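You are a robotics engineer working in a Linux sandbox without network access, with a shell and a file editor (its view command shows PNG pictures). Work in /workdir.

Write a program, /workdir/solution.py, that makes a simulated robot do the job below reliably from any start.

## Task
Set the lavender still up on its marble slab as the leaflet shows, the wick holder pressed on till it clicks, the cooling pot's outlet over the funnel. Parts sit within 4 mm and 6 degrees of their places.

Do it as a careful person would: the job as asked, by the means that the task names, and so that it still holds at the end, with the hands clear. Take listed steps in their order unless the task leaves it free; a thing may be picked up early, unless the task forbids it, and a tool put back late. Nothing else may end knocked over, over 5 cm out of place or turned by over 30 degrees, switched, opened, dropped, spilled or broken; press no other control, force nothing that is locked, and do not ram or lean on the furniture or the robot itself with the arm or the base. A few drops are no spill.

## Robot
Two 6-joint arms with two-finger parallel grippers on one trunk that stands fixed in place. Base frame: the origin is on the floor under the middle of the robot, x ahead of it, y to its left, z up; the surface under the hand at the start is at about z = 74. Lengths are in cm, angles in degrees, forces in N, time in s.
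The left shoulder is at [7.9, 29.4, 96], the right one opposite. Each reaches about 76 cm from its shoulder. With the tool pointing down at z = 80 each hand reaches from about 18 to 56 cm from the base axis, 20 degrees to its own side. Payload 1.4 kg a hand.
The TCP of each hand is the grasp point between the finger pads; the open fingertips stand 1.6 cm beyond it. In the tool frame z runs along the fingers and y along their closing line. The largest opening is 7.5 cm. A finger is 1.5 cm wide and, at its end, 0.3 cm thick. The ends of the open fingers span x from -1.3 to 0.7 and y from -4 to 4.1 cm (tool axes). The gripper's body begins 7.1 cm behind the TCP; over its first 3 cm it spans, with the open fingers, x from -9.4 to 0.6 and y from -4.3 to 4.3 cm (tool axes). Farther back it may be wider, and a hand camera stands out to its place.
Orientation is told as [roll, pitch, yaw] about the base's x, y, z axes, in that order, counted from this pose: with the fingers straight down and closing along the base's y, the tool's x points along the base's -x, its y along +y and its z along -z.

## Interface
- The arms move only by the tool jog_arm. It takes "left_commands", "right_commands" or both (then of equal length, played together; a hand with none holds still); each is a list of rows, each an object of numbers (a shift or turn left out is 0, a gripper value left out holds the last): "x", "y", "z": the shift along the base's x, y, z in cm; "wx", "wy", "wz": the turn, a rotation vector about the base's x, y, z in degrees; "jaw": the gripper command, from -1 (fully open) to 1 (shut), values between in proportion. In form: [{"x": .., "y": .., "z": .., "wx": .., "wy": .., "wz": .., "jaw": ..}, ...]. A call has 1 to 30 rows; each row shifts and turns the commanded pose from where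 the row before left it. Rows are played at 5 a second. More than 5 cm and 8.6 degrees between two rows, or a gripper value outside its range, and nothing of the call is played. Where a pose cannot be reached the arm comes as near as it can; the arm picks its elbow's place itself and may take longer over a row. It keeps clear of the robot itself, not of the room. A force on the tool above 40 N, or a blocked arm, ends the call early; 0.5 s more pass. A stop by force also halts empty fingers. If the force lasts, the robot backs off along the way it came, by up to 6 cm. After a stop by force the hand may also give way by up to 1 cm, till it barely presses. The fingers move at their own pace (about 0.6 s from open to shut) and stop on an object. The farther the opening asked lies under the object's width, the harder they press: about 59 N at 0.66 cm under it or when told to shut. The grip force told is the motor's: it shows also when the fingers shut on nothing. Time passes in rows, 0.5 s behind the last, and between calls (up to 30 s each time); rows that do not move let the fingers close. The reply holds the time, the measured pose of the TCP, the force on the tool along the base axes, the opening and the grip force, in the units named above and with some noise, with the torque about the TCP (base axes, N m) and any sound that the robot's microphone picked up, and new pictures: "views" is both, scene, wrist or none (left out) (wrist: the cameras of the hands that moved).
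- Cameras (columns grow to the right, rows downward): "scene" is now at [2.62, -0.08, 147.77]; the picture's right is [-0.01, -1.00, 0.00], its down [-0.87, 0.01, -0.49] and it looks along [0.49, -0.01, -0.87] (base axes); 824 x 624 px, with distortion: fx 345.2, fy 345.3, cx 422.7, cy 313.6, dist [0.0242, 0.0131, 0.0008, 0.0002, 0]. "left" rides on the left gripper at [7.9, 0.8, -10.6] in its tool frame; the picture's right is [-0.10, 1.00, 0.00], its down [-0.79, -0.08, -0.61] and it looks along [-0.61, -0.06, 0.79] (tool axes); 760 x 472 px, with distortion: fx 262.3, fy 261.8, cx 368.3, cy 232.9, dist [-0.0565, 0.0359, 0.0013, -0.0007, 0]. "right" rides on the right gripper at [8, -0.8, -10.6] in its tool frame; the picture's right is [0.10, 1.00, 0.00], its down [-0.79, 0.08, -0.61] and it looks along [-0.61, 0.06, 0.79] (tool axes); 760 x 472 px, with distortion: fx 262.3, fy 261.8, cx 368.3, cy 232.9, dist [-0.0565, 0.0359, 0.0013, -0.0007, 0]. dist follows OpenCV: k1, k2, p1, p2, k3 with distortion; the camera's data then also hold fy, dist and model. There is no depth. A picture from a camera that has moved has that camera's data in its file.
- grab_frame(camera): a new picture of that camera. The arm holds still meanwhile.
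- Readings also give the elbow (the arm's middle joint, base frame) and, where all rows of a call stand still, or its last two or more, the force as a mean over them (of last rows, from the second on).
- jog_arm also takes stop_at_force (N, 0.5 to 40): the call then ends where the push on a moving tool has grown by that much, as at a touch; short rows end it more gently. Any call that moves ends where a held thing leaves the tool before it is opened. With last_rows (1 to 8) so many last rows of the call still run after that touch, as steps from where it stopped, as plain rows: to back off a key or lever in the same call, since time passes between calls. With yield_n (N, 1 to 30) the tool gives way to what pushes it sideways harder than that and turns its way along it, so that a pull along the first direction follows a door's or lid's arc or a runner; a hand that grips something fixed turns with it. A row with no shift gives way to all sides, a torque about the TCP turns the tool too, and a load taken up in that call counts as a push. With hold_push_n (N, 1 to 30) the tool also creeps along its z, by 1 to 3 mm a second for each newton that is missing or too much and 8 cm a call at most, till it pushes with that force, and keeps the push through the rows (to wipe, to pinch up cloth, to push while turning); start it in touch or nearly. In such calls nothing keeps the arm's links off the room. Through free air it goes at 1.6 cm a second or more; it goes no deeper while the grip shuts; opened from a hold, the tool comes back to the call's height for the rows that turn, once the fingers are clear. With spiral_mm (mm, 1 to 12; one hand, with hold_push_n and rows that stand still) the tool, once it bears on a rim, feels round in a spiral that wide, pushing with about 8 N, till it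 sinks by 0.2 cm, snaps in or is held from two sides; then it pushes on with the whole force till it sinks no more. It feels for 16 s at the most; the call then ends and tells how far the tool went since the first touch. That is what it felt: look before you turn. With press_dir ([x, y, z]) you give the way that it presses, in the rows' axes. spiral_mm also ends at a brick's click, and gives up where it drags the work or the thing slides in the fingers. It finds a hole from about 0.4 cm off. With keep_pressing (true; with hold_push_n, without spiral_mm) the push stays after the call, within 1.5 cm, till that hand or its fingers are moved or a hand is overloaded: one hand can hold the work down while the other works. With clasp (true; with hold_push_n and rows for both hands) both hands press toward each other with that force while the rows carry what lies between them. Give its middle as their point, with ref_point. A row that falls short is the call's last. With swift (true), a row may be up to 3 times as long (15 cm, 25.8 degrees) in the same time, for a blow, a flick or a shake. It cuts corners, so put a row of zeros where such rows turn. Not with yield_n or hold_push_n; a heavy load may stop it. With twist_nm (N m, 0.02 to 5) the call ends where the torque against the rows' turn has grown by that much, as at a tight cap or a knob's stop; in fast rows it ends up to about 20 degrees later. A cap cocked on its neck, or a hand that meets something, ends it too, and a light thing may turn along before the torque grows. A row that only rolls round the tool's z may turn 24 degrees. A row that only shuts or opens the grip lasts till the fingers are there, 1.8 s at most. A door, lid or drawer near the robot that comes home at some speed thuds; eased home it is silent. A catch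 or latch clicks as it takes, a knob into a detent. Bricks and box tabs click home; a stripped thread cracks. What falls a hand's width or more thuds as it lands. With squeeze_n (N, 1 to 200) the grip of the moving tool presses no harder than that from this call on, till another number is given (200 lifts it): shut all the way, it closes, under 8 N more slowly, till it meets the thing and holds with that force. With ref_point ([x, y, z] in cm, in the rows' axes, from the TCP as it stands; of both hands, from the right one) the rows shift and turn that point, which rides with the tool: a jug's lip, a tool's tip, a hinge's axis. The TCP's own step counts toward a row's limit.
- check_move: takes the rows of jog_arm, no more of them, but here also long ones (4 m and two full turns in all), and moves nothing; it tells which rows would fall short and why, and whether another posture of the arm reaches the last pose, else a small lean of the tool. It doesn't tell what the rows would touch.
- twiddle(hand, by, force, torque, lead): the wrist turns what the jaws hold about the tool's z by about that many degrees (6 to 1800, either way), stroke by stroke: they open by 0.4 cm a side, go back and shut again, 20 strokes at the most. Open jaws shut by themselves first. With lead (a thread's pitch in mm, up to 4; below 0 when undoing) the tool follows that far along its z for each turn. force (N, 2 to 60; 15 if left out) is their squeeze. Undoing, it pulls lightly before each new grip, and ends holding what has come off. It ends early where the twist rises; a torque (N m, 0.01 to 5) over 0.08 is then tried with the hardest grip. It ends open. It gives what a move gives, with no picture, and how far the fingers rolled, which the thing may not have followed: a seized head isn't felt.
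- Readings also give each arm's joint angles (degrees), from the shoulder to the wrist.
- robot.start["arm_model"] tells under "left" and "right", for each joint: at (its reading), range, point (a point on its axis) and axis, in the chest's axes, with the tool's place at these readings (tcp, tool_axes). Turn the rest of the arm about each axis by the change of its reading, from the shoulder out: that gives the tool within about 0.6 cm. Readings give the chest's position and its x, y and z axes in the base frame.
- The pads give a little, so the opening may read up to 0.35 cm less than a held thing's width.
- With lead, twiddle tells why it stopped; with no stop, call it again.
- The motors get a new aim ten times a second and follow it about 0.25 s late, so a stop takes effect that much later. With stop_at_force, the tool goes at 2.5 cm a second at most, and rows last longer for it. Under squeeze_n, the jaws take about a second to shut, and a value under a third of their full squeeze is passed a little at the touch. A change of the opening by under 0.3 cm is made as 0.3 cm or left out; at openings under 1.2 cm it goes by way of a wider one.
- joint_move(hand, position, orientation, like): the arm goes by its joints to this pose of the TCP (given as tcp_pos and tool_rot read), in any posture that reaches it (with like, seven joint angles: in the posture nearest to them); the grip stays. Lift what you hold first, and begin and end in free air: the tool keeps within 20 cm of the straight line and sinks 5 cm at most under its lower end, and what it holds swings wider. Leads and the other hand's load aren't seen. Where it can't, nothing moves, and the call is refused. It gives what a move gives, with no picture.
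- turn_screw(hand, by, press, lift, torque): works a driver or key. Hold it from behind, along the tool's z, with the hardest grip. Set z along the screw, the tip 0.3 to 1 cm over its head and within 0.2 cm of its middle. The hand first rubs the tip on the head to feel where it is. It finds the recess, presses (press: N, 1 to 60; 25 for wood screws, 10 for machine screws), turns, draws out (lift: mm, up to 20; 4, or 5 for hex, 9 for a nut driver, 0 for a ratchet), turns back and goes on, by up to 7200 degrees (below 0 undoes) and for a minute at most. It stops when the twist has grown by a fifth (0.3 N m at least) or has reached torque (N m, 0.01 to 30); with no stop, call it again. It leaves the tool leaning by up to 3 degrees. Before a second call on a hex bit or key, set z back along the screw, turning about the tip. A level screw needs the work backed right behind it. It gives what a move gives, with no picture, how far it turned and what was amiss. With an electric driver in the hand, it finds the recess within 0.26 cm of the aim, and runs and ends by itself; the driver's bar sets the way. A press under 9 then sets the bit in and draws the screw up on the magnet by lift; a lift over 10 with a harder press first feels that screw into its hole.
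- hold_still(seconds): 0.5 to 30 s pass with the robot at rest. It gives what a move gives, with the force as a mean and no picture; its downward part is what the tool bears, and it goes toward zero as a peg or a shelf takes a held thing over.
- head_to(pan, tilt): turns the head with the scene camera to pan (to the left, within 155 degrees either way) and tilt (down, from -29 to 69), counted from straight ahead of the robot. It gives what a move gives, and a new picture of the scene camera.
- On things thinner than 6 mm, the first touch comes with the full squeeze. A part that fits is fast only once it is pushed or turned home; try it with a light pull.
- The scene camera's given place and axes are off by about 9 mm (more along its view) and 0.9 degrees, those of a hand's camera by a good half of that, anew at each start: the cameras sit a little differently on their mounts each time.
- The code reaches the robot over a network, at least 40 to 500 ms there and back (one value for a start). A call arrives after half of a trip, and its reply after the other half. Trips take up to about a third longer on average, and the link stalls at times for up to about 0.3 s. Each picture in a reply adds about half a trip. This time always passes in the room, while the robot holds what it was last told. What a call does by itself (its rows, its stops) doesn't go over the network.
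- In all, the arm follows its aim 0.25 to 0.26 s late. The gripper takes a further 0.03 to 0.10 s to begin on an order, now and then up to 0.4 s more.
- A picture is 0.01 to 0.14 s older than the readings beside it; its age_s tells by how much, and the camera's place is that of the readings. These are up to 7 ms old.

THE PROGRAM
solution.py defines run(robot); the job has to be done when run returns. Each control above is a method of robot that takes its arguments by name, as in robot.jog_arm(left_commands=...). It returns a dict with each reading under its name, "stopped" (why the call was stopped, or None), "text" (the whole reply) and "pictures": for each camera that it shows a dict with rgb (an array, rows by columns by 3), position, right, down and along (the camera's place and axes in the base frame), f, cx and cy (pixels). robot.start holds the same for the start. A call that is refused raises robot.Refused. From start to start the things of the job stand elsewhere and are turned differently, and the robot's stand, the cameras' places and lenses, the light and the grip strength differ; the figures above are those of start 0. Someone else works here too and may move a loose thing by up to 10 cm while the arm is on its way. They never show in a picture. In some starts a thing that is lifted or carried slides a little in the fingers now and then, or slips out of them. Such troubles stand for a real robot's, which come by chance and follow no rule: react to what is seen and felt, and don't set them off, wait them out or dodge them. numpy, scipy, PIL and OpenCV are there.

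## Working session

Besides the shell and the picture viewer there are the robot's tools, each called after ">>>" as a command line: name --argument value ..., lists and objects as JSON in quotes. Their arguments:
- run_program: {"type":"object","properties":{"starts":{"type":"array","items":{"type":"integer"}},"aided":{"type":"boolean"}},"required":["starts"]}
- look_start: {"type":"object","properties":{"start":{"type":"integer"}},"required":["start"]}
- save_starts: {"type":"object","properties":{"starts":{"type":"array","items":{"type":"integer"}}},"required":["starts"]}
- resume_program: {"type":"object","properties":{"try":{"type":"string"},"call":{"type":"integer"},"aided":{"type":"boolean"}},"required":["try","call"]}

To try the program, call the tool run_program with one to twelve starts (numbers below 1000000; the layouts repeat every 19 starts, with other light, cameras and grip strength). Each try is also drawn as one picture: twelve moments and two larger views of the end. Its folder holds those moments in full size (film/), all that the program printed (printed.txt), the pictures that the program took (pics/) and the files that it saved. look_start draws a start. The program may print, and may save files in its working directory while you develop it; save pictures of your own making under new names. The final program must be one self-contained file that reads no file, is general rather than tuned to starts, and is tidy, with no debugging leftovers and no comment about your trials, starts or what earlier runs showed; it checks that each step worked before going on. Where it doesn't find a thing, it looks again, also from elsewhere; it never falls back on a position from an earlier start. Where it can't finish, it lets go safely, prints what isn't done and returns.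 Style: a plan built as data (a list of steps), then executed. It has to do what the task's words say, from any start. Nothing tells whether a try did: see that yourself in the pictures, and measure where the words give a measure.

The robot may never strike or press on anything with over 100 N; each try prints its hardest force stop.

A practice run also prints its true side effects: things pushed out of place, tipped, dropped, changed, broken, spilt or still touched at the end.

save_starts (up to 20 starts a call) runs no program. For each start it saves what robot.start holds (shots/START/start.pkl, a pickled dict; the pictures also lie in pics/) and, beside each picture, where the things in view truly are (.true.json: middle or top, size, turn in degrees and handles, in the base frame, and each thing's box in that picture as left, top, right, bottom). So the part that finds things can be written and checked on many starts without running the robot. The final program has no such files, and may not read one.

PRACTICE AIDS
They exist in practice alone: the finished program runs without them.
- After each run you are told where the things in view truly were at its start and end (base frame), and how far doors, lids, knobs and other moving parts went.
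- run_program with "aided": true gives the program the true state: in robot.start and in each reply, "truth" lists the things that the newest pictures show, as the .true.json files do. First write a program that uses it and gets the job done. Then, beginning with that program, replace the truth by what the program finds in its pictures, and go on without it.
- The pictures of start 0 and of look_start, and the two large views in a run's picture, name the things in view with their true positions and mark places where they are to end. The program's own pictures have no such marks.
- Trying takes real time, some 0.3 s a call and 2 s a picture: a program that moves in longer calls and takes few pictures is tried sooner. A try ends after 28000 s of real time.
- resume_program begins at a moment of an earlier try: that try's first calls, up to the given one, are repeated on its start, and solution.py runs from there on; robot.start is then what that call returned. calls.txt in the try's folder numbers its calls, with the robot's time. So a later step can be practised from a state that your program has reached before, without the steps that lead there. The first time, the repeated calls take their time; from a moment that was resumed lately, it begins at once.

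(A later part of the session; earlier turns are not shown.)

```bash
cd /workdir/dev && sed -n 700,1130p still.py
```

```text
def summits(score, count):
    """The shifts at the highest local peaks of a score, with their heights."""
    rows, columns = np.nonzero(score == cv2.dilate(score, np.ones((3, 3), np.uint8)))
    best = np.argsort(-score[rows, columns])[:count]
    return np.c_[columns, rows][best] - len(score) // 2, score[rows, columns][best]


def paint_score(view, part, frame, reach, others=()):
    """How well the colours inside and around a part's outline suit it, for every shift."""
    eye, corners = view.eye[:3, 3], view.pixels(apply(frame, part.skin))
    low, size = corners.min(0), np.ptp(corners, axis=0)
    step = np.sqrt(size.prod()) / 20 + 0.1
    grid = np.stack(np.meshgrid(*[np.arange(a - 4 * step, a + b + 4 * step, step) for a, b in zip(low, size)]), -1)
    pixels = grid.reshape(-1, 2)
    rays, distance = view.rays(pixels), norm(apply(frame, part.middle)[0] - eye)
    usable = view.sample(view.free, pixels) > 0
    for other, place in others:
        usable &= ~other.hides(local(place, eye + rays * distance), local(place, eye))
    paints = np.full(len(pixels), "", object)
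    for shape in part.shapes:
        place = frame @ shape.frame
        paints[shape.hides(local(place, eye + rays * (distance + part.radius)), local(place, eye))] = shape.paint
    covered = (paints != "").astype(np.uint8).reshape(grid.shape[:2])
    around = usable & (cv2.dilate(covered, np.ones((7, 7), np.uint8)) > cv2.dilate(covered, None)).ravel()
    paints[around] = part.paint
    inside = usable & np.isin(paints, PAINTS) & ~around
    weights = (inside / max(inside.sum(), 1) - around / max(around.sum(), 1))[inside | around]
    layers = np.array([PAINTS.index(paint) for paint in paints[inside | around]], int)
    return slide(view.paints, layers, pixels[inside | around], weights, reach)


class Outline:
    """The edges of a part that a view ought to show."""

    def __init__(self, view, part, frame, others=()):
        self.eye = local(frame, view.eye[:3, 3])
        self.gap = np.clip(4 * norm(self.eye - part.middle) / view.focal[0], part.radius / 25, 0.8)
        rows = part.edges(self.eye, self.gap)
        points = apply(frame, rows[:, :3])
        keep = view.shows(points)
        for other, place in others:
            sight = unit(view.eye[:3, 3] - points)
            near = keep & (norm(np.cross(apply(place, other.middle) - points, sight)) < other.radius)
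            if near.any():
                keep[near] = ~other.hides(local(place, points[near]), local(place, view.eye[:3, 3]))
        self.view, self.rows, self.weights = view, rows[keep], rows[keep, 6]
        self.share = self.weights.sum() / (rows[:, 6].sum() + 1e-9)
        self.enough = self.weights.sum() > (8 if self.share > 0.3 else 30)

    def middle(self, frame):
        return apply(frame, np.average(self.rows[:, :3], 0, self.weights))[0]

    def drawn(self, frame):
        """Pixels, their normals, and how far the body's motions move them along these."""
        points = apply(frame, self.rows[:, :3])
        pixels = self.view.pixels(points)
        slopes = (self.view.pixels(points[:, None] + 1e-3 * np.eye(3)) - pixels[:, None]) * 1e3
        along = unit(np.einsum("na,nab->nb", self.rows[:, 3:6] @ frame[:3, :3].T, slopes))
        normals = along[:, ::-1] * [1, -1]
        pull = np.einsum("nab,nb->na", slopes, normals)
        return pixels, normals, np.c_[pull, np.cross(points - frame[:3, 3], pull)]

    def overlap(self, frame, reach):
        """How well the outline lies on the picture's edges, for every shift up to reach."""
        pixels, normals, _ = self.drawn(frame)
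        layers = np.round(heading(normals) / 180 * DIRECTIONS).astype(int) % DIRECTIONS
        return slide(self.view.ridges, layers, pixels, self.weights / self.weights.sum(), reach)


def nearest_edges(offsets, strengths, expected, width):
    merit = np.minimum(strengths, 2 * CLEAR_EDGE) * np.exp(-0.5 * ((offsets - expected[:, None]) / width) ** 2)
    best = np.arange(len(merit)), merit.argmax(1)
    return offsets[best], np.minimum(strengths[best] / CLEAR_EDGE, 1) ** 2


def settle(outline, frame, expected, stiffness, widths):
    """Pulls an outline onto the edges near it, against springs toward the expected pose."""
    for width in widths:
        pixels, normals, jacobian = outline.drawn(frame)
        offsets, strengths = outline.view.peaks(pixels, normals, int(2 * width + 2))
        step, strain = np.zeros(6), motion_between(expected, frame)
        for _ in range(4):
            found, clear = nearest_edges(offsets, strengths, jacobian @ step, width)
            trust = outline.weights * clear / (1 + ((found - jacobian @ step) / (0.6 * width)) ** 2) ** 2
            information = (jacobian.T * trust) @ jacobian / width ** 2
            pull = (jacobian.T * trust) @ found / width ** 2
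            step = np.linalg.solve(information + stiffness, pull - stiffness @ strain)
        frame = nudged(frame, step)
    return frame, information, trust.sum() / outline.weights.sum()



@dataclass
class Fit:
    """A pose that suits a picture, with what the picture alone says about it."""
    frame: np.ndarray
    information: np.ndarray
    pull: np.ndarray
    quality: float
    surprise: float
    outline: Outline

    @property
    def merit(self):
        return self.quality - 0.006 * self.surprise

    def evidence(self, expected):
        """Information matrix and vector about the expected pose, capped for the shapes' flaws."""
        view, middle = self.outline.view, self.outline.middle(self.frame)
        sight = middle - view.eye[:3, 3]
        pixels = self.outline.drawn(self.frame)[0]
        flaw = 0.3 / (norm(pixels.std(0)) + 1) + 0.002
        floor = block_diag(np.eye(3) * (0.2 * norm(sight) / view.focal[0] + 0.01) ** 2
                           + np.outer(sight, sight) * flaw ** 2, np.eye(3) * (1.5 * flaw) ** 2)
        lever = carried(self.frame[:3, 3] - middle)
        cap = np.linalg.inv(np.eye(6) + self.information @ lever @ floor @ lever.T)
        return cap @ self.information, cap @ (self.information @ motion_between(expected, self.frame) + self.pull)


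def guesses(outline, part, expected, spread, others):
    """Poses within the spread at which an outline roughly meets the picture, and by how many pixels."""
    view, middle = outline.view, outline.middle(expected)
    jacobian = outline.drawn(expected)[2]
    metric = (jacobian.T * outline.weights) @ jacobian / outline.weights.sum()
    blur = np.sqrt(np.trace(metric @ spread))
    if blur < 1.2:
        return [expected], blur
    shifting = (view.pixels(middle + 1e-3 * np.eye(3)) - view.pixels(middle)).T * 1e3 @ carried(middle - expected[:3, 3])[:3]
    shift_spread = shifting @ spread @ shifting.T + 0.3 * np.eye(2)
    gain = spread @ shifting.T @ np.linalg.inv(shift_spread)
    root = np.linalg.cholesky(spread - gain @ shifting @ spread + 1e-10 * np.eye(6))
    sizes, modes = np.linalg.eigh(root.T @ metric @ root)
    count = int(min(np.sqrt(sizes[-1]), 6))
    reach = int(min(3.5 * np.sqrt(shift_spread.diagonal().max()) + 2, REACH))
    shifts = np.stack(np.meshgrid(*[np.arange(-reach, reach + 1)] * 2), -1)
    base = -0.006 * np.sum(shifts @ np.linalg.inv(shift_spread) * shifts, axis=-1)
    if blur > 2.5 and part.paint:
        base += 0.6 * paint_score(view, part, expected, reach, others)
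    found = []
    for amount in np.arange(-count, count + 1) * 2.5 / max(count, 1):
        frame = nudged(expected, amount * root @ modes[:, -1])
        score = (outline.overlap(frame, reach) + base - 0.006 * amount ** 2).astype(np.float32)
        found += [(height, nudged(frame, gain @ shift)) for shift, height in zip(*summits(score, 2))]
    found.sort(key=first, reverse=True)
    return [frame for height, frame in found[:4] if height > found[0][0] - 0.12], np.sqrt(sizes[:-1].sum() + 1)


def fit(view, part, expected, spread, others=()):
    """The best fit of a part to a view, or None where too little of it would show."""
    outline = Outline(view, part, expected, others)
    if not outline.enough:
        return None
    spread = spread + np.diag(np.repeat([0.02, 0.002], 3) ** 2)
    stiffness, fits = np.linalg.inv(spread), []
    starts, blur = guesses(outline, part, expected, spread, others)
    for frame in starts:
        if blur > 1.2:
            frame = settle(outline, frame, expected, stiffness, [w for w in (8, 5, 3, 2) if w < 1 + blur])[0]
        again = outline if frame is expected else Outline(view, part, frame, others)
        if again.enough:
            frame, information, quality = settle(again, frame, expected, stiffness, (1.5, 1, 1))
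            strain = motion_between(expected, frame)
            fits.append(Fit(frame, information, stiffness @ strain, quality, strain @ stiffness @ strain, again))
    return max(fits, key=lambda each: each.merit, default=None)


class Fingers:
    """The outline of the open fingers, which shows how a camera sits on its hand."""
    paint, middle, radius = None, np.zeros(3), 5.0

    @staticmethod
    def edges(eye, gap):
        rows = []
        for side, (start, end) in product((1, -1), zip(FINGER, FINGER[1:])):
            count = max(3, int(norm(end - start) / gap))
            points = start + (np.arange(count)[:, None] + 0.5) / count * (end - start) + (0, WIDEST / 2, 0)
            rows.append(np.c_[points, np.tile(np.r_[unit(end - start), 1], (count, 1))] * (1, side, 1, 1, side, 1, 1))
        return np.vstack(rows)


# ------------------------------------------------------------------- finding parts on the table

LARGE = ("slab", "leaflet", "pipe rest")
LIKELY = 0.95
# What tells the yaw of a nearly round part: a line along its spout or post, and the gap to the free space beside it.
FINS = {"pot": (np.linspace((3.9, 0, 1.88), (7.0, 0, 1.72), 12), 0.85),
        "trivet": (np.linspace((2.85, 2.85, 1.3), (2.85, 2.85, 4.5), 12), 1.3)}


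def table_spots(view):
    """A grid of points on as much of the table top as the view shows."""
    top = view.paint("table") > 0.5
    top = cv2.morphologyEx(top.astype(np.uint8), cv2.MORPH_OPEN, np.ones((7, 7), np.uint8))
    spots = np.array(list(product(np.arange(20, 92, 0.7), np.arange(-64, 64, 0.7), [TABLE])))
    spots = spots[view.shows(spots)]
    pieces = cv2.connectedComponents(cv2.dilate(top, np.ones((11, 11), np.uint8)))[1] * top
    middle = view.sample(pieces.astype(np.float32), np.round(view.pixels(spots[abs(spots[:, 1]) < 35])))
    if not middle.any():
        return spots[:0]
    piece = np.bincount(middle[middle > 0].astype(int)).argmax()
    cv2.fillConvexPoly(top, cv2.convexHull(cv2.findNonZero((pieces == piece).astype(np.uint8))), 2)
    return spots[view.sample(top, view.pixels(spots)) == 2]


def likeness(view, part, frame, reach):
    """The best score of a part near a pose on the table, and the pose that has it."""
    outline = Outline(view, part, frame)
    if outline.share < 0.35:
        return 0.0, frame
    score = outline.overlap(frame, reach) * min(1, outline.share + 0.3) + paint_score(view, part, frame, reach)
    (shift,), (height,) = summits(score, 1)
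    mark = apply(frame, part.mark)
    return height, pose(view.meeting(view.pixels(mark) + shift, mark[0, 2])[0] - mark[0]) @ frame


def candidates(view, spots, part, rest, yaws):
    """Likely poses of a part that rests on the table in a given way, with their scores."""
    if not len(spots):
        return []
    spacing = np.clip(0.55 * part.radius, 2, 10)
    scale = view.focal[0] / np.median(norm(spots - view.eye[:3, 3]))
    paint = cv2.GaussianBlur(view.paint(part.paint), (0, 0), 0.25 * min(part.radius, 15) * scale + 0.5)
    amounts = view.sample(paint, view.pixels(spots + apply(rest, part.mark)))
    seeds = []
    while amounts.max() > 0.2 and len(seeds) < 30:
        seeds.append(spots[amounts.argmax()])
        amounts[norm(spots - seeds[-1]) < 1.5 * spacing] = 0

    def best(frame, turns, reach):
        mark = apply(frame, part.mark)[0]
        turned = standing(mark, np.array(turns, float)) @ pose(-mark) @ frame
        return max((likeness(view, part, each, reach) for each in turned), key=first)

    reach = min(int(0.9 * spacing * scale), REACH)
    found = sorted((best(pose(seed) @ rest, yaws, reach) for seed in seeds), key=first)[-8:]
    if len(yaws) > 1:
        found = [best(frame, (-8, -4, 0, 4, 8), reach // 2 + 1) for _, frame in found]
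    return [best(frame, (-4, -2, 0, 2, 4) if len(yaws) > 1 else (0,), reach // 2 + 1) for _, frame in found]


def ways_to_rest(name, fallen):
    """The poses in which a part may rest on the table, each with the yaws to try."""
    part = KIT[name]
    if name == "leaflet":
        yield part.resting(), range(-120, -59, 12)
    else:
        yield part.resting(), range(0, part.period or 1, 20 if name in LARGE else part.period // 3 or 1)
    if fallen and part.topples:
        yield part.resting(part.topples), range(0, 360, 24)


def turned_right(view, name, frame):
    """A part's pose turned to where its spout or posts stand out from the table, and how plainly."""
    part, (line, gap), eye = KIT[name], FINS[name], view.eye[:3, 3]
    frames = frame @ standing((0, 0, 0), np.arange(0, 360, 2.0))
    points = apply(frames, line)
    across = gap * unit(np.cross(points[:, -1:] - points[:, :1], points - eye))
    on, left, right = (view.sample(view.paint("table"), view.pixels(points + k * across)) for k in (0, 1, -1))
    points = points.reshape(-1, 3)
    seen = view.shows(points) & ~part.shapes[0].hides(local(frame, points), local(frame, eye))
    score = (((left + right) / 4 + np.minimum(left, right) / 2 - on - 0.15) * seen.reshape(on.shape)).mean(1)
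    score = gaussian_filter1d(score.reshape(-1, part.period // 2).mean(0), 1.5, mode="wrap")
    return frames[score.argmax()], score.max()


def on_its_rest(view, rest):
    """The pose of the pipe, which can turn about the post of its rest."""
    frames = rest @ standing(PIPE_AT_REST.seat, np.array(PIPE_TURNS, float))
    scores = [likeness(view, KIT["pipe"], frame, 3)[0] for frame in frames]
    return frames[np.argmax(scores + 0.3 * np.equal(PIPE_TURNS, 0))]


def survey(view, names, known, fallen=()):
    """The poses of the named parts on the table in a view, clear of the known things.

    The large things are found first. The small parts then share the likely places out.
    Those that have `fallen` may also lie on their sides.
    """
    spots, found = table_spots(view), {}
    eye = view.eye[:3, 3]

    def free(points):
        keep = np.ones(len(points), bool)
        for name, frame in {**known, **found}.items():
            keep &= ~KIT[name].hides(local(frame, points), local(frame, eye))
            keep &= KIT[name].distance(local(frame, points * (1, 1, 0) + (TABLE + 0.7) * UP)) > 0.5
        return keep

    def share_out(group):
        places, scores, frames = [], np.zeros((len(group), 16 * len(group))), {}
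        open_spots = spots[free(spots + UP)]
        for row, name in enumerate(group):
            for rest, yaws in ways_to_rest(name, name in fallen):
                for score, frame in candidates(view, open_spots, KIT[name], rest, yaws):
                    mark = apply(frame, KIT[name].mark)
                    column = next((k for k, at in enumerate(places) if norm((at - mark)[0, :2]) < 2.8), len(places))
                    places += [mark] * (column == len(places))
                    if score > max(scores[row, column], LIKELY * (0.6 if name == "leaflet" else 1)) and free(mark)[0]:
                        scores[row, column], frames[row, column] = score, frame
        found.update({group[row]: frames[row, column] for row, column in zip(*linear_sum_assignment(-scores))
                      if (row, column) in frames})

    for name in LARGE:
        if name in names:
            share_out([name])
    if "pipe" in names and "pipe rest" in {**known, **found}:
        found["pipe"] = on_its_rest(view, {**known, **found}["pipe rest"])
    share_out([name for name in names if name not in (*LARGE, "pipe")])
    for name in found.keys() & FINS.keys():
        found[name] = turned_right(view, name, found[name])[0]
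    return found


# ------------------------------------------------------------------------------------- belief

def spreads(shift, turn):
    """A covariance from deviations in cm and degrees, each given for all three axes or for each."""
    return np.diag(np.r_[np.broadcast_to(shift, 3), np.radians(np.broadcast_to(turn, 3))] ** 2)


# An arm's errors: joint offsets, flex under its weight, backlash, base shift, and the slack that is left.
OFFSETS, FLEX, BACKLASH, BASE, SLACK = slice(0, 6), slice(6, 12), slice(12, 18), slice(18, 21), slice(21, 27)
SLACK_SPREAD = spreads(0.1, 0.18)
ARM_SPREAD = block_diag(np.diag(np.r_[[2.2] * 6, 0.01, 0.15, 0.15, 0.4, 0.4, 0.4, [0.12] * 6, 0.2, 0.2, 0.3] ** 2),
                        SLACK_SPREAD)


class Belief:
    """A Kalman filter over the errors of both arms and the poses of cameras and things.

    A camera or thing either stands in the room or rides with a hand; its pose and its errors
    are then kept in that hand's tool frame.
    """

    def __init__(self):
        self.covariance, self.slots = np.zeros((0, 0)), {}
        self.errors, self.postures, self.frames, self.carriers = {}, {}, {}, {}
        for hand in SIDES:
            self.errors[hand] = np.zeros(len(ARM_SPREAD))
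            self.postures[hand] = STRAIGHT_AHEAD, np.zeros(6)
            self.open(hand, ARM_SPREAD)
            self.put(hand + " camera", MOUNTS[hand], spreads((0.35, 0.35, 0.45), 0.35), hand)

    def open(self, name, spread):
        """Starts the errors of something afresh."""
        if name not in self.slots:
            self.slots[name] = slice(len(self.covariance), len(self.covariance) + len(spread))
            self.covariance = np.pad(self.covariance, (0, len(spread)))
        slot = self.slots[name]
        self.covariance[slot], self.covariance[:, slot] = 0, 0
        self.covariance[slot, slot] = spread

    def put(self, name, frame, spread, carrier=None):
        self.frames[name], self.carriers[name] = frame, carrier
        self.open(name, spread)

    def doubt(self, name, spread):
        self.covariance[self.slots[name], self.slots[name]] += spread

    def moved(self, hand, joints, sense):
        """Takes a new reading of an arm; its slack is forgotten as the posture changes."""
        kept = np.exp(-norm(joints - self.postures[hand][0]) / 25)
        self.postures[hand] = joints, sense
        slot = np.arange(len(self.covariance))[self.slots[hand]][SLACK]
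        self.errors[hand][SLACK] *= kept
        self.covariance[slot] *= kept
        self.covariance[:, slot] *= kept
        self.covariance[np.ix_(slot, slot)] += (1 - kept ** 2) * SLACK_SPREAD

    def bias(self, hand, joints):
        """By how much the joints truly stand off their readings."""
        errors = self.errors[hand]
        return errors[OFFSETS] + errors[FLEX] * LINKAGES[hand].weight_moments(joints)

    def tool(self, hand, joints):
        """The true pose of a tool at these readings."""
        errors, sense = self.errors[hand], self.postures[hand][1]
        tool = LINKAGES[hand].tool(joints + self.bias(hand, joints) + errors[BACKLASH] * sense)
        return nudged(tool, errors[SLACK] + np.r_[errors[BASE], 0, 0, 0])

    def posture(self, hand, tool):
        """The readings at which a tool truly has this pose; NaN where there are none."""
        linkage = LINKAGES[hand]
        joints = linkage.solve(tool) - self.bias(hand, self.postures[hand][0])
        for _ in range(3):
            if np.isfinite(joints).all():
                joints = joints + np.linalg.solve(linkage.jacobian(joints + self.bias(hand, joints), tool[:3, 3]),
                                                  motion_between(self.tool(hand, joints), tool))
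        return joints

    def locate(self, name):
        """The pose of something in the room, and how it depends on the filter's errors."""
        slopes = np.zeros((6, len(self.covariance)))
        if name in SIDES:
            (joints, sense), linkage = self.postures[name], LINKAGES[name]
            tool = self.tool(name, joints)
            turning = linkage.jacobian(joints + self.bias(name, joints), tool[:3, 3])
            slopes[:, self.slots[name]] = np.c_[turning, turning * linkage.weight_moments(joints), turning * sense,
                                                np.eye(6, 3), np.eye(6)]
            return tool, slopes
        base = np.eye(4)
        if self.carriers[name]:
            base, slopes = self.locate(self.carriers[name])
            slopes = carried(base[:3, :3] @ self.frames[name][:3, 3]) @ slopes
        slopes[:, self.slots[name]] = block_diag(base[:3, :3], base[:3, :3])
        return base @ self.frames[name], slopes

    def frame(self, name):
        return self.locate(name)[0]

    def against(self, name, other):
        """The pose of something, and how the errors move it as seen from something else."""
        (frame, slopes), (base, base_slopes) = self.locate(name), self.locate(other)
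        return frame, slopes - carried(frame[:3, 3] - base[:3, 3]) @ base_slopes

    def hand_over(self, name, carrier):
        """Lets a thing ride with a hand from now on, or stand in the room."""
        frame, slopes = self.against(name, carrier) if carrier else self.locate(name)
        back = np.linalg.inv(self.frame(carrier)) if carrier else np.eye(4)
        change = np.eye(len(self.covariance))
        change[self.slots[name]] = block_diag(back[:3, :3], back[:3, :3]) @ slopes
        self.covariance = change @ self.covariance @ change.T
        self.frames[name], self.carriers[name] = back @ frame, carrier

    def learn(self, slopes, information, vector):
        """Takes in evidence, in information form, about the quantities slopes @ errors."""
        shared = self.covariance @ slopes.T
        gain = shared @ np.linalg.inv(np.eye(len(slopes)) + information @ slopes @ shared)
        self.covariance -= gain @ information @ shared.T
        self.covariance = (self.covariance + self.covariance.T) / 2
        correction = gain @ vector
```

```bash
cd /workdir/dev && sed -n 1130,1640p still.py
```

```text
        correction = gain @ vector
        for name, slot in self.slots.items():
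            if name in SIDES:
                self.errors[name] += correction[slot]
            else:
                self.frames[name] = nudged(self.frames[name], correction[slot])

    def tie(self, name, other, frame, spread):
        """Takes in that a thing has this pose and is fixed to another, within a spread."""
        now, slopes = self.against(name, other) if other else self.locate(name)
        information = np.linalg.inv(spread)
        self.learn(slopes, information, information @ motion_between(now, frame))


class Scene(Belief):
    """The belief, fed with pictures."""

    def __init__(self):
        super().__init__()
        self.openings = dict.fromkeys(SIDES, WIDEST)
        self.things, self.unsure = [], {}

    @property
    def missing(self):
        return [name for name in KIT if name not in self.things]

    def placed(self, *left_out):
        """The known things with their poses, as obstacles or as what blocks a view."""
        return [(KIT[name], self.frame(name)) for name in self.things if name not in left_out]

    def arm_spheres(self, hand):
        joints = self.postures[hand][0]
        return LINKAGES[hand].spheres(joints + self.bias(hand, joints), self.openings[hand])

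    def view(self, camera, picture):
        """A picture with its camera's likely pose, and with the robot's own body masked."""
        view = View(picture)
        view.eye = self.frame(camera)
        for hand in SIDES:
            if camera == hand + " camera":
                view.mask_fingers(self.frame(hand), self.openings[hand])
            else:
                view.mask_spheres(*self.arm_spheres(hand))
        return view

    def take(self, found, name, camera):
        frame, slopes = self.against(name, camera)
        self.learn(slopes, *found.evidence(frame))

    def see_fingers(self, hand, picture):
        camera, view = hand + " camera", View(picture)
        view.eye = self.frame(camera)
        view.tones = np.minimum(view.tones, np.percentile(view.tones[380:470, 300:440], 60) + 0.14)
        tool, slopes = self.against(hand, camera)
        found = fit(view, Fingers, tool, slopes @ self.covariance @ slopes.T)
        if found and found.quality > 0.4:
            self.take(found, hand, camera)
        return found

    def add(self, name, frame):
        """Notes a part that was found on the table."""
        turn = (3, 3, 8) if lean(frame) > 1 else (0.1, 0.1, 4 if KIT[name].period else 0.1)
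        self.put(name, frame, spreads((1.5, 1.5, 0.03 * turn[0] + 0.03), turn))
        self.things.append(name)
        if name in FINS:
            self.unsure[name] = 0.0

    def lose(self, name):
        """Forgets a thing that is no longer where it was."""
        self.carriers[name] = None
        self.unsure.pop(name, None)
        self.things = [other for other in self.things if other != name]

    def slip(self, name, sink, shift, swing, tilt):
        """The spread of a held part's pose: it may sink and shift, swing about the closing line and tilt."""
        spread, up = spreads(shift, (tilt, swing, tilt)), self.frame(self.carriers[name])[2, :3]
        spread[:3, :3] += sink ** 2 * np.outer(up, up)
        lever = carried(self.frames[name][:3, 3] - PAD)
        return lever @ spread @ lever.T

    def try_fit(self, view, camera, name, doubt=np.zeros((6, 6))):
        """Fits one thing to a view; `doubt` widens the spread of its pose for this fit."""
        view.eye = self.frame(camera)
        frame, slopes = self.against(name, camera)
        own = slopes[:, self.slots[name]]
        spread = slopes @ self.covariance @ slopes.T + own @ doubt @ own.T
        return fit(view, KIT[name], frame, spread, self.placed(name))

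    def presence(self, name, found):
        """How plainly a thing shows where it was fitted, by its edges and its colours."""
        return found.quality + 0.4 * paint_score(found.outline.view, KIT[name], found.frame, 2, self.placed(name)).max()

    def check_yaws(self, view):
        """Turns nearly round parts to the yaw that the plainest view so far has shown."""
        for name, plainest in list(self.unsure.items()):
            frame, plain = turned_right(view, name, self.frame(name))
            turn = wrapped(heading(frame[:3, 0]) - heading(self.frame(name)[:3, 0]), KIT[name].period)
            if plain > plainest + 0.02 and abs(turn) > 10:
                self.frames[name] = frame
                self.doubt(name, spreads(0, (0, 0, 5)))
            self.unsure[name] = max(plain, plainest)
            if plain > 0.25:
                del self.unsure[name]

    def see(self, view, camera, doubts=None):
        """Fits all things in a view, the plainest first, and returns their fits.

        A thing in `doubts` may have shifted by that much; it is fitted last, in both ways.
        """
        doubts, fits = doubts or {}, {}
        sizes = {name: KIT[name].radius / norm(apply(self.frame(name), KIT[name].middle)[0] - view.eye[:3, 3])
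                 for name in self.things if name != "leaflet"}
        for name in sorted(sizes, key=lambda name: (name in doubts, -sizes[name])):
            if sizes[name] * view.focal[0] < 7 and camera != "head":
                continue
            found = self.try_fit(view, camera, name)
            if name in doubts:
                shifted = self.try_fit(view, camera, name, doubts[name])
                if shifted and shifted.quality > 0.25 and (not found or shifted.merit > found.merit + 0.05):
                    self.doubt(name, doubts[name])
                    found = shifted
            if found:
                fits[name] = found
                if found.quality > (0.25 if name in doubts else 0.3) and found.surprise < 30:
                    self.take(found, name, camera)
        view.eye = self.frame(camera)
        self.check_yaws(view)
        return fits


# -------------------------------------------------------------------------------- arm control

# Degrees by which each joint trails its command, and how that grows with the N m that it bears.
FRICTION_LAG = np.array([0.365, 0.4, 0.6, 1.05, 1.01, 0.79])
LAG_PER_MOMENT = np.array([0, 0.135, 0.079, 0.13, 0, 0])
SAG_PER_MOMENT = np.array([0, -0.029, -0.04, -0.025, 0, 0])
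STICTION = np.array([0.12, 0.17, 0.22, 0.11, 0.14, 0.11])
STIFFNESS = np.radians([80, 80, 80, 10, 10, 10])
JITTER = np.array([0.125, 0.096, 0.165, 0.112, 0.177, 0.104])
COMMAND_NOISE = spreads(0.07, 0.13)
ROW_KEYS = ("x", "y", "z", "wx", "wy", "wz")


class Arm:
    """Drives one arm to joint readings, leading each joint by the lag of its friction and its load."""

    def __init__(self, robot, scene, hand):
        self.robot, self.scene, self.hand, self.linkage = robot, scene, hand, LINKAGES[hand]
        self.sense, self.lag, self.clicked = np.zeros(6), FRICTION_LAG, False
        self.read(robot.start)
        self.command = self.joints
        self.bear(0)

    @property
    def tool(self):
        return self.scene.frame(self.hand)

    def bear(self, load, point=PAD, doubt=0.0):
        """Sets the weight in N that hangs on a point of the tool; below 0, the tool presses down.

        While there is doubt about it, it is learned from how far the moves fall short.
        """
        self.load, self.load_point, self.load_variance = load, point, doubt ** 2

    def give(self, joints):
        """The degrees by which each joint has to be led for each newton of load."""
        point = apply(self.linkage.tool(joints), self.load_point)[0]
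        return np.degrees(self.linkage.jacobian(joints, point)[2]) / 100 / STIFFNESS

    def read(self, reply):
        axes = Rotation.from_euler("xyz", reply[self.hand + "_tool_rot"], degrees=True).as_matrix()
        self.joints = self.linkage.solve(pose(reply[self.hand + "_tcp_pos"], axes @ POINTING_DOWN))
        self.reply, self.opening = reply, reply[self.hand + "_gripper_width"]
        self.clicked |= any(sound in str(reply.get("heard")) for sound in ("snap", "click"))
        self.scene.moved(self.hand, self.joints, self.sense)
        self.scene.openings[self.hand] = self.opening

    def jog(self, rows, **options):
        self.read(self.robot.jog_arm(**{self.hand + "_commands": rows}, **options))
        if self.reply["stopped"]:
            self.command = self.joints
            raise Trouble(self.reply["stopped"])

    def catch_up(self):
        """Gives the last command anew, since a stop of either arm resets the commands of both."""
        tool = self.linkage.tool(self.command)
        turn = Rotation.from_matrix(tool[:3, :3] @ POINTING_DOWN).as_euler("xyz", degrees=True)
        with suppress(self.robot.Refused):
            self.read(self.robot.joint_move(hand=self.hand, position=tool[:3, 3].tolist(), orientation=turn.tolist(),
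                                            like=np.insert(self.command, 2, 0).tolist()))

    def set_opening(self, opening, **options):
        self.jog([{"jaw": jaw_for(opening)}], **options)

    def lead(self, posture, moving=True):
        """The command that brings the joints to a posture."""
        moments, bent = self.linkage.weight_moments(posture), self.load * self.give(posture)
        lag = self.lag + LAG_PER_MOMENT * abs(moments - bent * STIFFNESS)
        lead = SAG_PER_MOMENT * moments + bent + self.sense * lag * np.where(moving, 1, 0.25)
        return np.clip(posture + lead, JOINT_LOW, JOINT_HIGH)

    def play(self, commands, opening=None, look=False):
        """Plays one row for each command, comes to rest and, if asked, takes a picture."""
        tools, rows = self.linkage.tool(np.array([self.command, *commands])), []
        for start, end in zip(tools, tools[1:]):
            motion = motion_between(start, end) * np.repeat([1, np.degrees(1)], 3)
            count = int(max(norm(motion[:3]) / 4.9, norm(motion[3:]) / 8.4)) + 1
            rows += [dict(zip(ROW_KEYS, map(float, motion / count))) for _ in range(count)]
        rows += [{"z": 0.0}] * (1 + look)
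        if opening is not None:
            rows[0]["jaw"] = jaw_for(opening)
        self.command = commands[-1]
        for begin in range(0, len(rows), 30):
            self.jog(rows[begin:begin + 30], **({"views": "wrist"} if look and begin + 30 >= len(rows) else {}))

    def push(self, posture, force, point):
        """Presses straight down with a point of the tool, on what it rests on in that posture."""
        self.bear(-force, point)
        self.play(np.linspace(self.command, self.lead(posture), 4)[1:])

    def follow(self, postures, **options):
        """Goes through postures, one a row, and learns the load from how far the joints fall short."""
        moving = abs(postures - self.joints).max(0) > 0.04
        commands, last = [], self.joints
        for posture in postures:
            self.sense = np.clip(self.sense + (posture - last) / 0.05, -1, 1)
            commands.append(self.lead(posture, moving))
            last = posture
        self.play(commands, **options)
        give = self.give(last)
        gain = self.load_variance * give * moving * (abs(self.sense) == 1) / (2 * JITTER) ** 2
        self.load += gain @ (last - self.joints) / (1 + gain @ give)
        self.load_variance /= 1 + gain @ give

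    def travel(self, waypoints, speed, **options):
        """Goes through postures in free air, easing into and out of each, and learns the joints' lag."""
        postures = []
        for start, end in zip(waypoints, waypoints[1:]):
            tools = self.linkage.tool(np.linspace(start, end, 9))
            turn = Rotation.from_matrix(tools[1:, :3, :3] @ tools[:-1, :3, :3].swapaxes(1, 2)).magnitude()
            steps = np.maximum(norm(np.diff(tools[:, :3, 3], axis=0)) / 4.4, np.degrees(turn) / 7.6)
            along = np.r_[0, np.cumsum(np.maximum(steps, abs(end - start).max() / 80) + 1e-9)] / speed
            strides = np.r_[0.5, np.ones(max(int(np.ceil(along[-1] - 1.4)), 0)), 0.65, 0.25]
            shares = np.interp(np.cumsum(strides) / strides.sum() * along[-1], along, np.linspace(0, 1, 9))
            postures += list(start + shares[:, None] * (end - start))
        self.follow(np.array(postures), **options)
        self.lag = self.lag + 0.12 * (abs(end - start) > 2) * np.clip((end - self.joints) * self.sense, -0.5, 0.5)

    def posture(self, tool):
        joints = self.scene.posture(self.hand, tool)
        if joint_room(joints) < 0:
            raise Trouble(f"out of the {self.hand} arm's reach")
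        return joints

    def glide(self, *tools, stride=1.3, **options):
        """Moves the tool along straight lines through poses, `stride` cm a row at most."""
        postures, start = [], self.linkage.tool(self.joints)
        for tool in tools:
            motion = motion_between(start, self.linkage.tool(self.posture(tool)))
            count = int(max(norm(motion[:3]) / stride, np.degrees(norm(motion[3:])) / 5)) + 1
            postures += [self.linkage.solve(nudged(start, motion * (k + 1) / count)) for k in range(count)]
            start = nudged(start, motion)
        postures.insert(-1, 0.7 * postures[-1] + 0.3 * ([self.joints] + postures)[-2])
        self.follow(np.array(postures), **options)

    def trim(self, tool, point, weights, tolerance, tries=4):
        """Brings a point that rides with the tool to its goal, moving as few joints as will do.

        Each joint that moves adds its own jitter. Returns the weighted error that is left.
        """
        for attempt in range(tries + 1):
            now = self.tool @ pose(point)
            error = motion_between(now, tool @ pose(point)) * weights
            if norm(error) < tolerance or attempt == tries:
                break
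            used = np.array(list(product((0, 1), repeat=6)))
            slopes = self.linkage.jacobian(self.joints, now[:3, 3]) * weights[:, None] * used[:, None]
            steps = np.linalg.pinv(slopes) @ error * used
            inverse = np.linalg.inv(self.linkage.jacobian(self.joints, self.tool[:3, 3]))
            noise = np.diag(JITTER ** 2) + inverse @ COMMAND_NOISE @ inverse.T
            risk = norm(error - np.einsum("nab,nb->na", slopes, steps)) ** 2 + np.einsum("nab,bc,nac->n", slopes, noise, slopes)
            if risk.argmin() == 0:
                break
            step = steps[risk.argmin()]
            step -= self.scene.errors[self.hand][BACKLASH] * (np.sign(step) - self.sense) * (step != 0)
            self.follow(self.joints + np.array([[0.6], [1]]) * (step + STICTION * np.sign(step)))
        return norm(error)


def jaw_for(opening):
    return float(np.clip(1 - 2 * opening / WIDEST, -1, 1))


# ----------------------------------------------------------------------------------- planning

FAR = 4.0
TRAVEL_GAP = 2.6
PACE = np.array([0.2, 0.2, 0.16, 0.13, 0.13, 0.13])
TRUNK = Part("black", [Block("black", (-12, -42, 70), (13, 42, 91)), Block("black", (-6, -7, 91), (7, 7, 155))])
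PARKED = {hand: LINKAGES[hand].solve(pose((25, 48 * side, 100), aim(40.0 * side, 0.0))) for hand, side in SIDES.items()}
OTHER = {"left": "right", "right": "left"}


class Room:
    """What one arm has to keep clear of, with the opening and the load that it has."""

    def __init__(self, scene, hand, things, opening, load=np.zeros((0, 3)), other_posture=None):
        self.linkage, self.things, self.opening, self.load = LINKAGES[hand], things, opening, load
        self.bias = scene.bias(hand, scene.postures[hand][0])
        other = LINKAGES[OTHER[hand]]
        centres, radii = other.spheres(PARKED[OTHER[hand]] if other_posture is None else other_posture, WIDEST)
        self.other_arm = [(centre, radius + 2) for centre, radius in zip(centres, radii) if radius > 3]

    def gaps(self, joints):
        """The spheres' centres at these readings, and how far each is from touching anything."""
        centres, radii = self.linkage.spheres(joints + self.bias, self.opening, self.load)
        points, size = centres.reshape(-1, 3), np.tile(radii, len(joints))
        gap = np.minimum(points[:, 2] - TABLE - size, FAR)
        for part, frame in self.things:
            near = norm(points - apply(frame, part.middle)) < part.radius + size + FAR
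            if near.any():
                gap[near] = np.minimum(gap[near], part.distance(local(frame, points[near])) - size[near])
        for centre, radius in self.other_arm:
            gap = np.minimum(gap, norm(points - centre) - radius - size)
        gap = gap.reshape(centres.shape[:2])
        count = len(radii) - self.linkage.limb_count
        hand = centres[:, :count]
        own = [TRUNK.distance(hand.reshape(-1, 3)).reshape(-1, count)]
        own += [norm(hand - centres[:, k, None]) - radii[k] + 1 for k in range(count, count + 8)]
        gap[:, :count] = np.minimum(gap[:, :count], np.min(own, axis=0) - radii[:count])
        return centres, gap

    def awkwardness(self, tools, lifts, care=1.0):
        """How ill the arm is placed at tool poses and above them; infinite where it can't be there."""
        joints = self.linkage.solve(raised(tools[..., None, :, :], np.array(lifts))) - self.bias
        spare = joint_room(joints).min(-1)
        cost = np.where(spare > 2.5 * care, 3 * np.exp(-abs(spare) / 9), np.inf)
        within = np.isfinite(cost)
        if within.any():
            gaps = self.gaps(joints[within].reshape(-1, 6))[1].reshape(within.sum(), len(lifts), -1).min(1)
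            fingers, rest = np.split(gaps, [2 * len(self.linkage.finger)], axis=1)
            blocked = (fingers.min(1) < 0.08 * care) | (rest.min(1) < 0.4 * care)
            cramped = 0.1 * np.exp(-abs(fingers) / 0.4).sum(1) + 5 * np.exp(-abs(rest.min(1)) / 1.1)
            cost[within] += np.where(blocked, np.inf, cramped)
        return cost

    def route(self, start, goal, random):
        """Waypoints from one posture to another by a lazily checked road map, and a safe speed."""
        ends = np.array([start, goal])
        end_centres, end_gaps = self.gaps(ends)

        def clear(postures):
            centres, gap = self.gaps(postures)
            away = norm(centres[:, None] - end_centres)
            return (gap >= np.minimum((end_gaps - 0.25 + 0.1 * margin * away).min(1), margin)).all(1)

        def passable(a, b):
            return clear(np.linspace(a, b, int(abs(b - a) @ PACE * 2) + 3)[1:-1]).all()

        margin = TRAVEL_GAP
        if passable(start, goal):
            return ends, 1.0
        lifts = self.linkage.solve(raised(self.linkage.tool(ends)[:, None], np.array([3, 6, 10, 15, 21, 28])))
        for count, spread, margin in ((50, 0.6, TRAVEL_GAP), (160, 1.0, 1.9), (300, 1.5, 1.2)):
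            strays = start + random.uniform(-0.1, 1.1, (count, 1)) * (goal - start)
            strays += spread * random.normal((0, -12, -5, 8, 0, 0), (14, 18, 20, 22, 14, 20), (count, 6))
            nodes = np.vstack([lifts.reshape(-1, 6), strays])
            nodes = nodes[joint_room(nodes) > 2]
            nodes = np.vstack([ends, nodes[clear(nodes)]])
            cost, checked = norm((nodes[:, None] - nodes) * PACE) + 1.0, set()
            cost[0, 1] = cost[1, 0] = np.inf
            for _ in range(120):
                length, before = dijkstra(cost, indices=0, return_predecessors=True)
                if np.isinf(length[1]):
                    break
                path = [1]
                while path[0] != 0:
                    path.insert(0, before[path[0]])
                for a, b in zip(path, path[1:]):
                    if (a, b) not in checked and not passable(nodes[a], nodes[b]):
                        cost[a, b] = cost[b, a] = np.inf
                        break
                    checked.add((a, b))
                else:
                    return nodes[path], margin / TRAVEL_GAP
        raise Trouble("no free way for the arm")


EASY = 4.5


@dataclass
class Transfer:
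    """One way to take a part to a seat: the hand, its grip, and the tool's pose in the part's frame."""
    cost: float
    step: Step
    hand: str = ""
    grip: Grip = None
    tool: np.ndarray = None

    @property
    def rise(self):
        """How far the hand goes straight up from the part to be clear of it."""
        return max(KIT[self.step.part].height - self.grip.tips + 2.5, 4.5)

    @property
    def lifts(self):
        """The heights above the seat at which the arm has to have room."""
        return 0, 1.5, max(self.step.approach, self.rise)


def seat(scene, step):
    """The pose that a part has when it sits in its seat."""
    if not step.onto:
        return standing(step.seat, step.turn)
    at = apply(scene.frame(step.onto), np.array(step.seat))[0]
    if step.also:
        span = (apply(scene.frame(step.also), KIT[step.also].height * UP)[0] - at) * (1, 1, 0)
        return standing(at + (span - unit(span) * KIT[step.part].feet[1, 0]) / 2, heading(span))
    base = scene.frame("pipe rest" if step.onto == "pipe rest" else "slab")
    return standing(at, heading(base[:3, 0]) + step.turn)


@cache
def strangeness(part, hand, grip):
    """A cost for each tool pose of a grip: for its lean, and if its camera would miss the part's tip."""
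    cost = ((180 - lean(grip.tools)) / 50) ** 2
    for index in np.ndindex(cost.shape) if part.tip else ():
        eye, tip = grip.tools[index] @ MOUNTS[hand], np.array([part.tip], float)
        right, down, along = local(eye, tip)[0]
        in_view = abs(right) < 1.2 * along and -0.78 * along < down < 0.33 * along
        cost[index] += 1.5 * (not in_view or part.shapes[0].hides(tip, eye[:3, 3])[0])
    return cost


def best_transfer(scene, step, start):
    """The least awkward way to take a part from a pose to its seat in one go."""
    part, goal, others = KIT[step.part], seat(scene, step), scene.placed(step.part)
    turns, ways = range(0, len(AZIMUTHS), max(part.period // 10, 1)), []
    for hand, grip in product(SIDES, part.grips):
        way = Transfer(np.inf, step, hand, grip)
        cost = Room(scene, hand, others + [(part, start)], grip.opening).awkwardness(start @ grip.tools, (0, 1.5, way.rise))
        if np.isfinite(cost).any():
            giving = Room(scene, hand, others + [(part, goal)], grip.opening).awkwardness(goal @ grip.tools, way.lifts)
            cost += np.min([np.roll(giving, k, axis=1) for k in turns], axis=0) + strangeness(part, hand, grip)
        ways.append(replace(way, cost=cost.min(), tool=grip.tools.reshape(-1, 4, 4)[cost.argmin()]))
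    return min(ways, key=lambda way: way.cost)


def stopovers(scene, name, random):
    """Places where a part can be put down to be gripped anew."""
    if name == "pipe":
        stops = [replace(PIPE_AT_REST, turn=turn) for turn in PIPE_TURNS]
    else:
        stops = [Step(name, "", (x, y, TABLE), 0.3, turn=turn)
                 for x, y, turn in random.uniform((33, -35, 0), (58, 35, 360), (200, 3))]
    for stop in stops:
        skin = apply(seat(scene, stop), KIT[name].skin)
        if all(other.distance(local(frame, skin)).min() > 2.5 for other, frame in scene.placed(name, stop.onto)):
            yield stop


def next_transfer(scene, step, random):
    """Straight to the seat where that is easy, else to the best stopover on the way."""
    start = scene.frame(step.part)
    best = best_transfer(scene, step, start)
    lowest = best.cost
    for stop in islice(stopovers(scene, step.part, random), 10):
        if lowest < EASY:
            break
        leg = best_transfer(scene, stop, start)
        if leg.cost + 0.7 < lowest:
            cost = max(leg.cost, best_transfer(scene, step, seat(scene, stop)).cost) + 0.7
            if cost < lowest:
                best, lowest = leg, cost
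    if np.isinf(lowest):
        raise Trouble(f"no arm can take the {step.part} to its place")
    return best


class Landing:
    """The way of a held part down into a seat, at the yaw that suits the arm best as the part now hangs."""

    def __init__(self, arm, transfer):
        self.arm, self.scene, self.transfer, self.step = arm, arm.scene, transfer, transfer.step
        self.name, self.part = self.step.part, KIT[self.step.part]
        turns = standing((0, 0, 0), np.arange(0, 360.0, self.part.period or 5))
        tools = seat(self.scene, self.step) @ turns @ np.linalg.inv(self.scene.frames[self.name])
        room = Room(self.scene, arm.hand, self.scene.placed(self.name), transfer.grip.opening)
        costs = room.awkwardness(tools, transfer.lifts, care=0.3)
        self.cost, self.turn, self.aside = costs.min(), turns[costs.argmin()], (0, 0, 0)

    @property
    def goal(self):
        return seat(self.scene, self.step) @ pose(self.aside) @ self.turn

    @property
    def height(self):
        """How far the part's highest foot is above its seat."""
        return (apply(self.scene.frame(self.name), self.part.feet) - apply(self.goal, self.part.feet))[:, 2].max()

    def tool(self, lift):
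        return raised(self.goal, lift) @ np.linalg.inv(self.scene.frames[self.name])

    def trim(self, lift, tolerance, tries):
        feet = apply(self.scene.frames[self.name], self.part.feet)
        weights = np.r_[1, 1, 0.45, np.array([3, 3, 3 if self.part.period else 0.5]) + norm(feet[-1] - feet[0]) / 3]
        self.arm.trim(self.tool(lift), feet.mean(0), weights, tolerance, tries)


# ------------------------------------------------------------------------------------ the job
```

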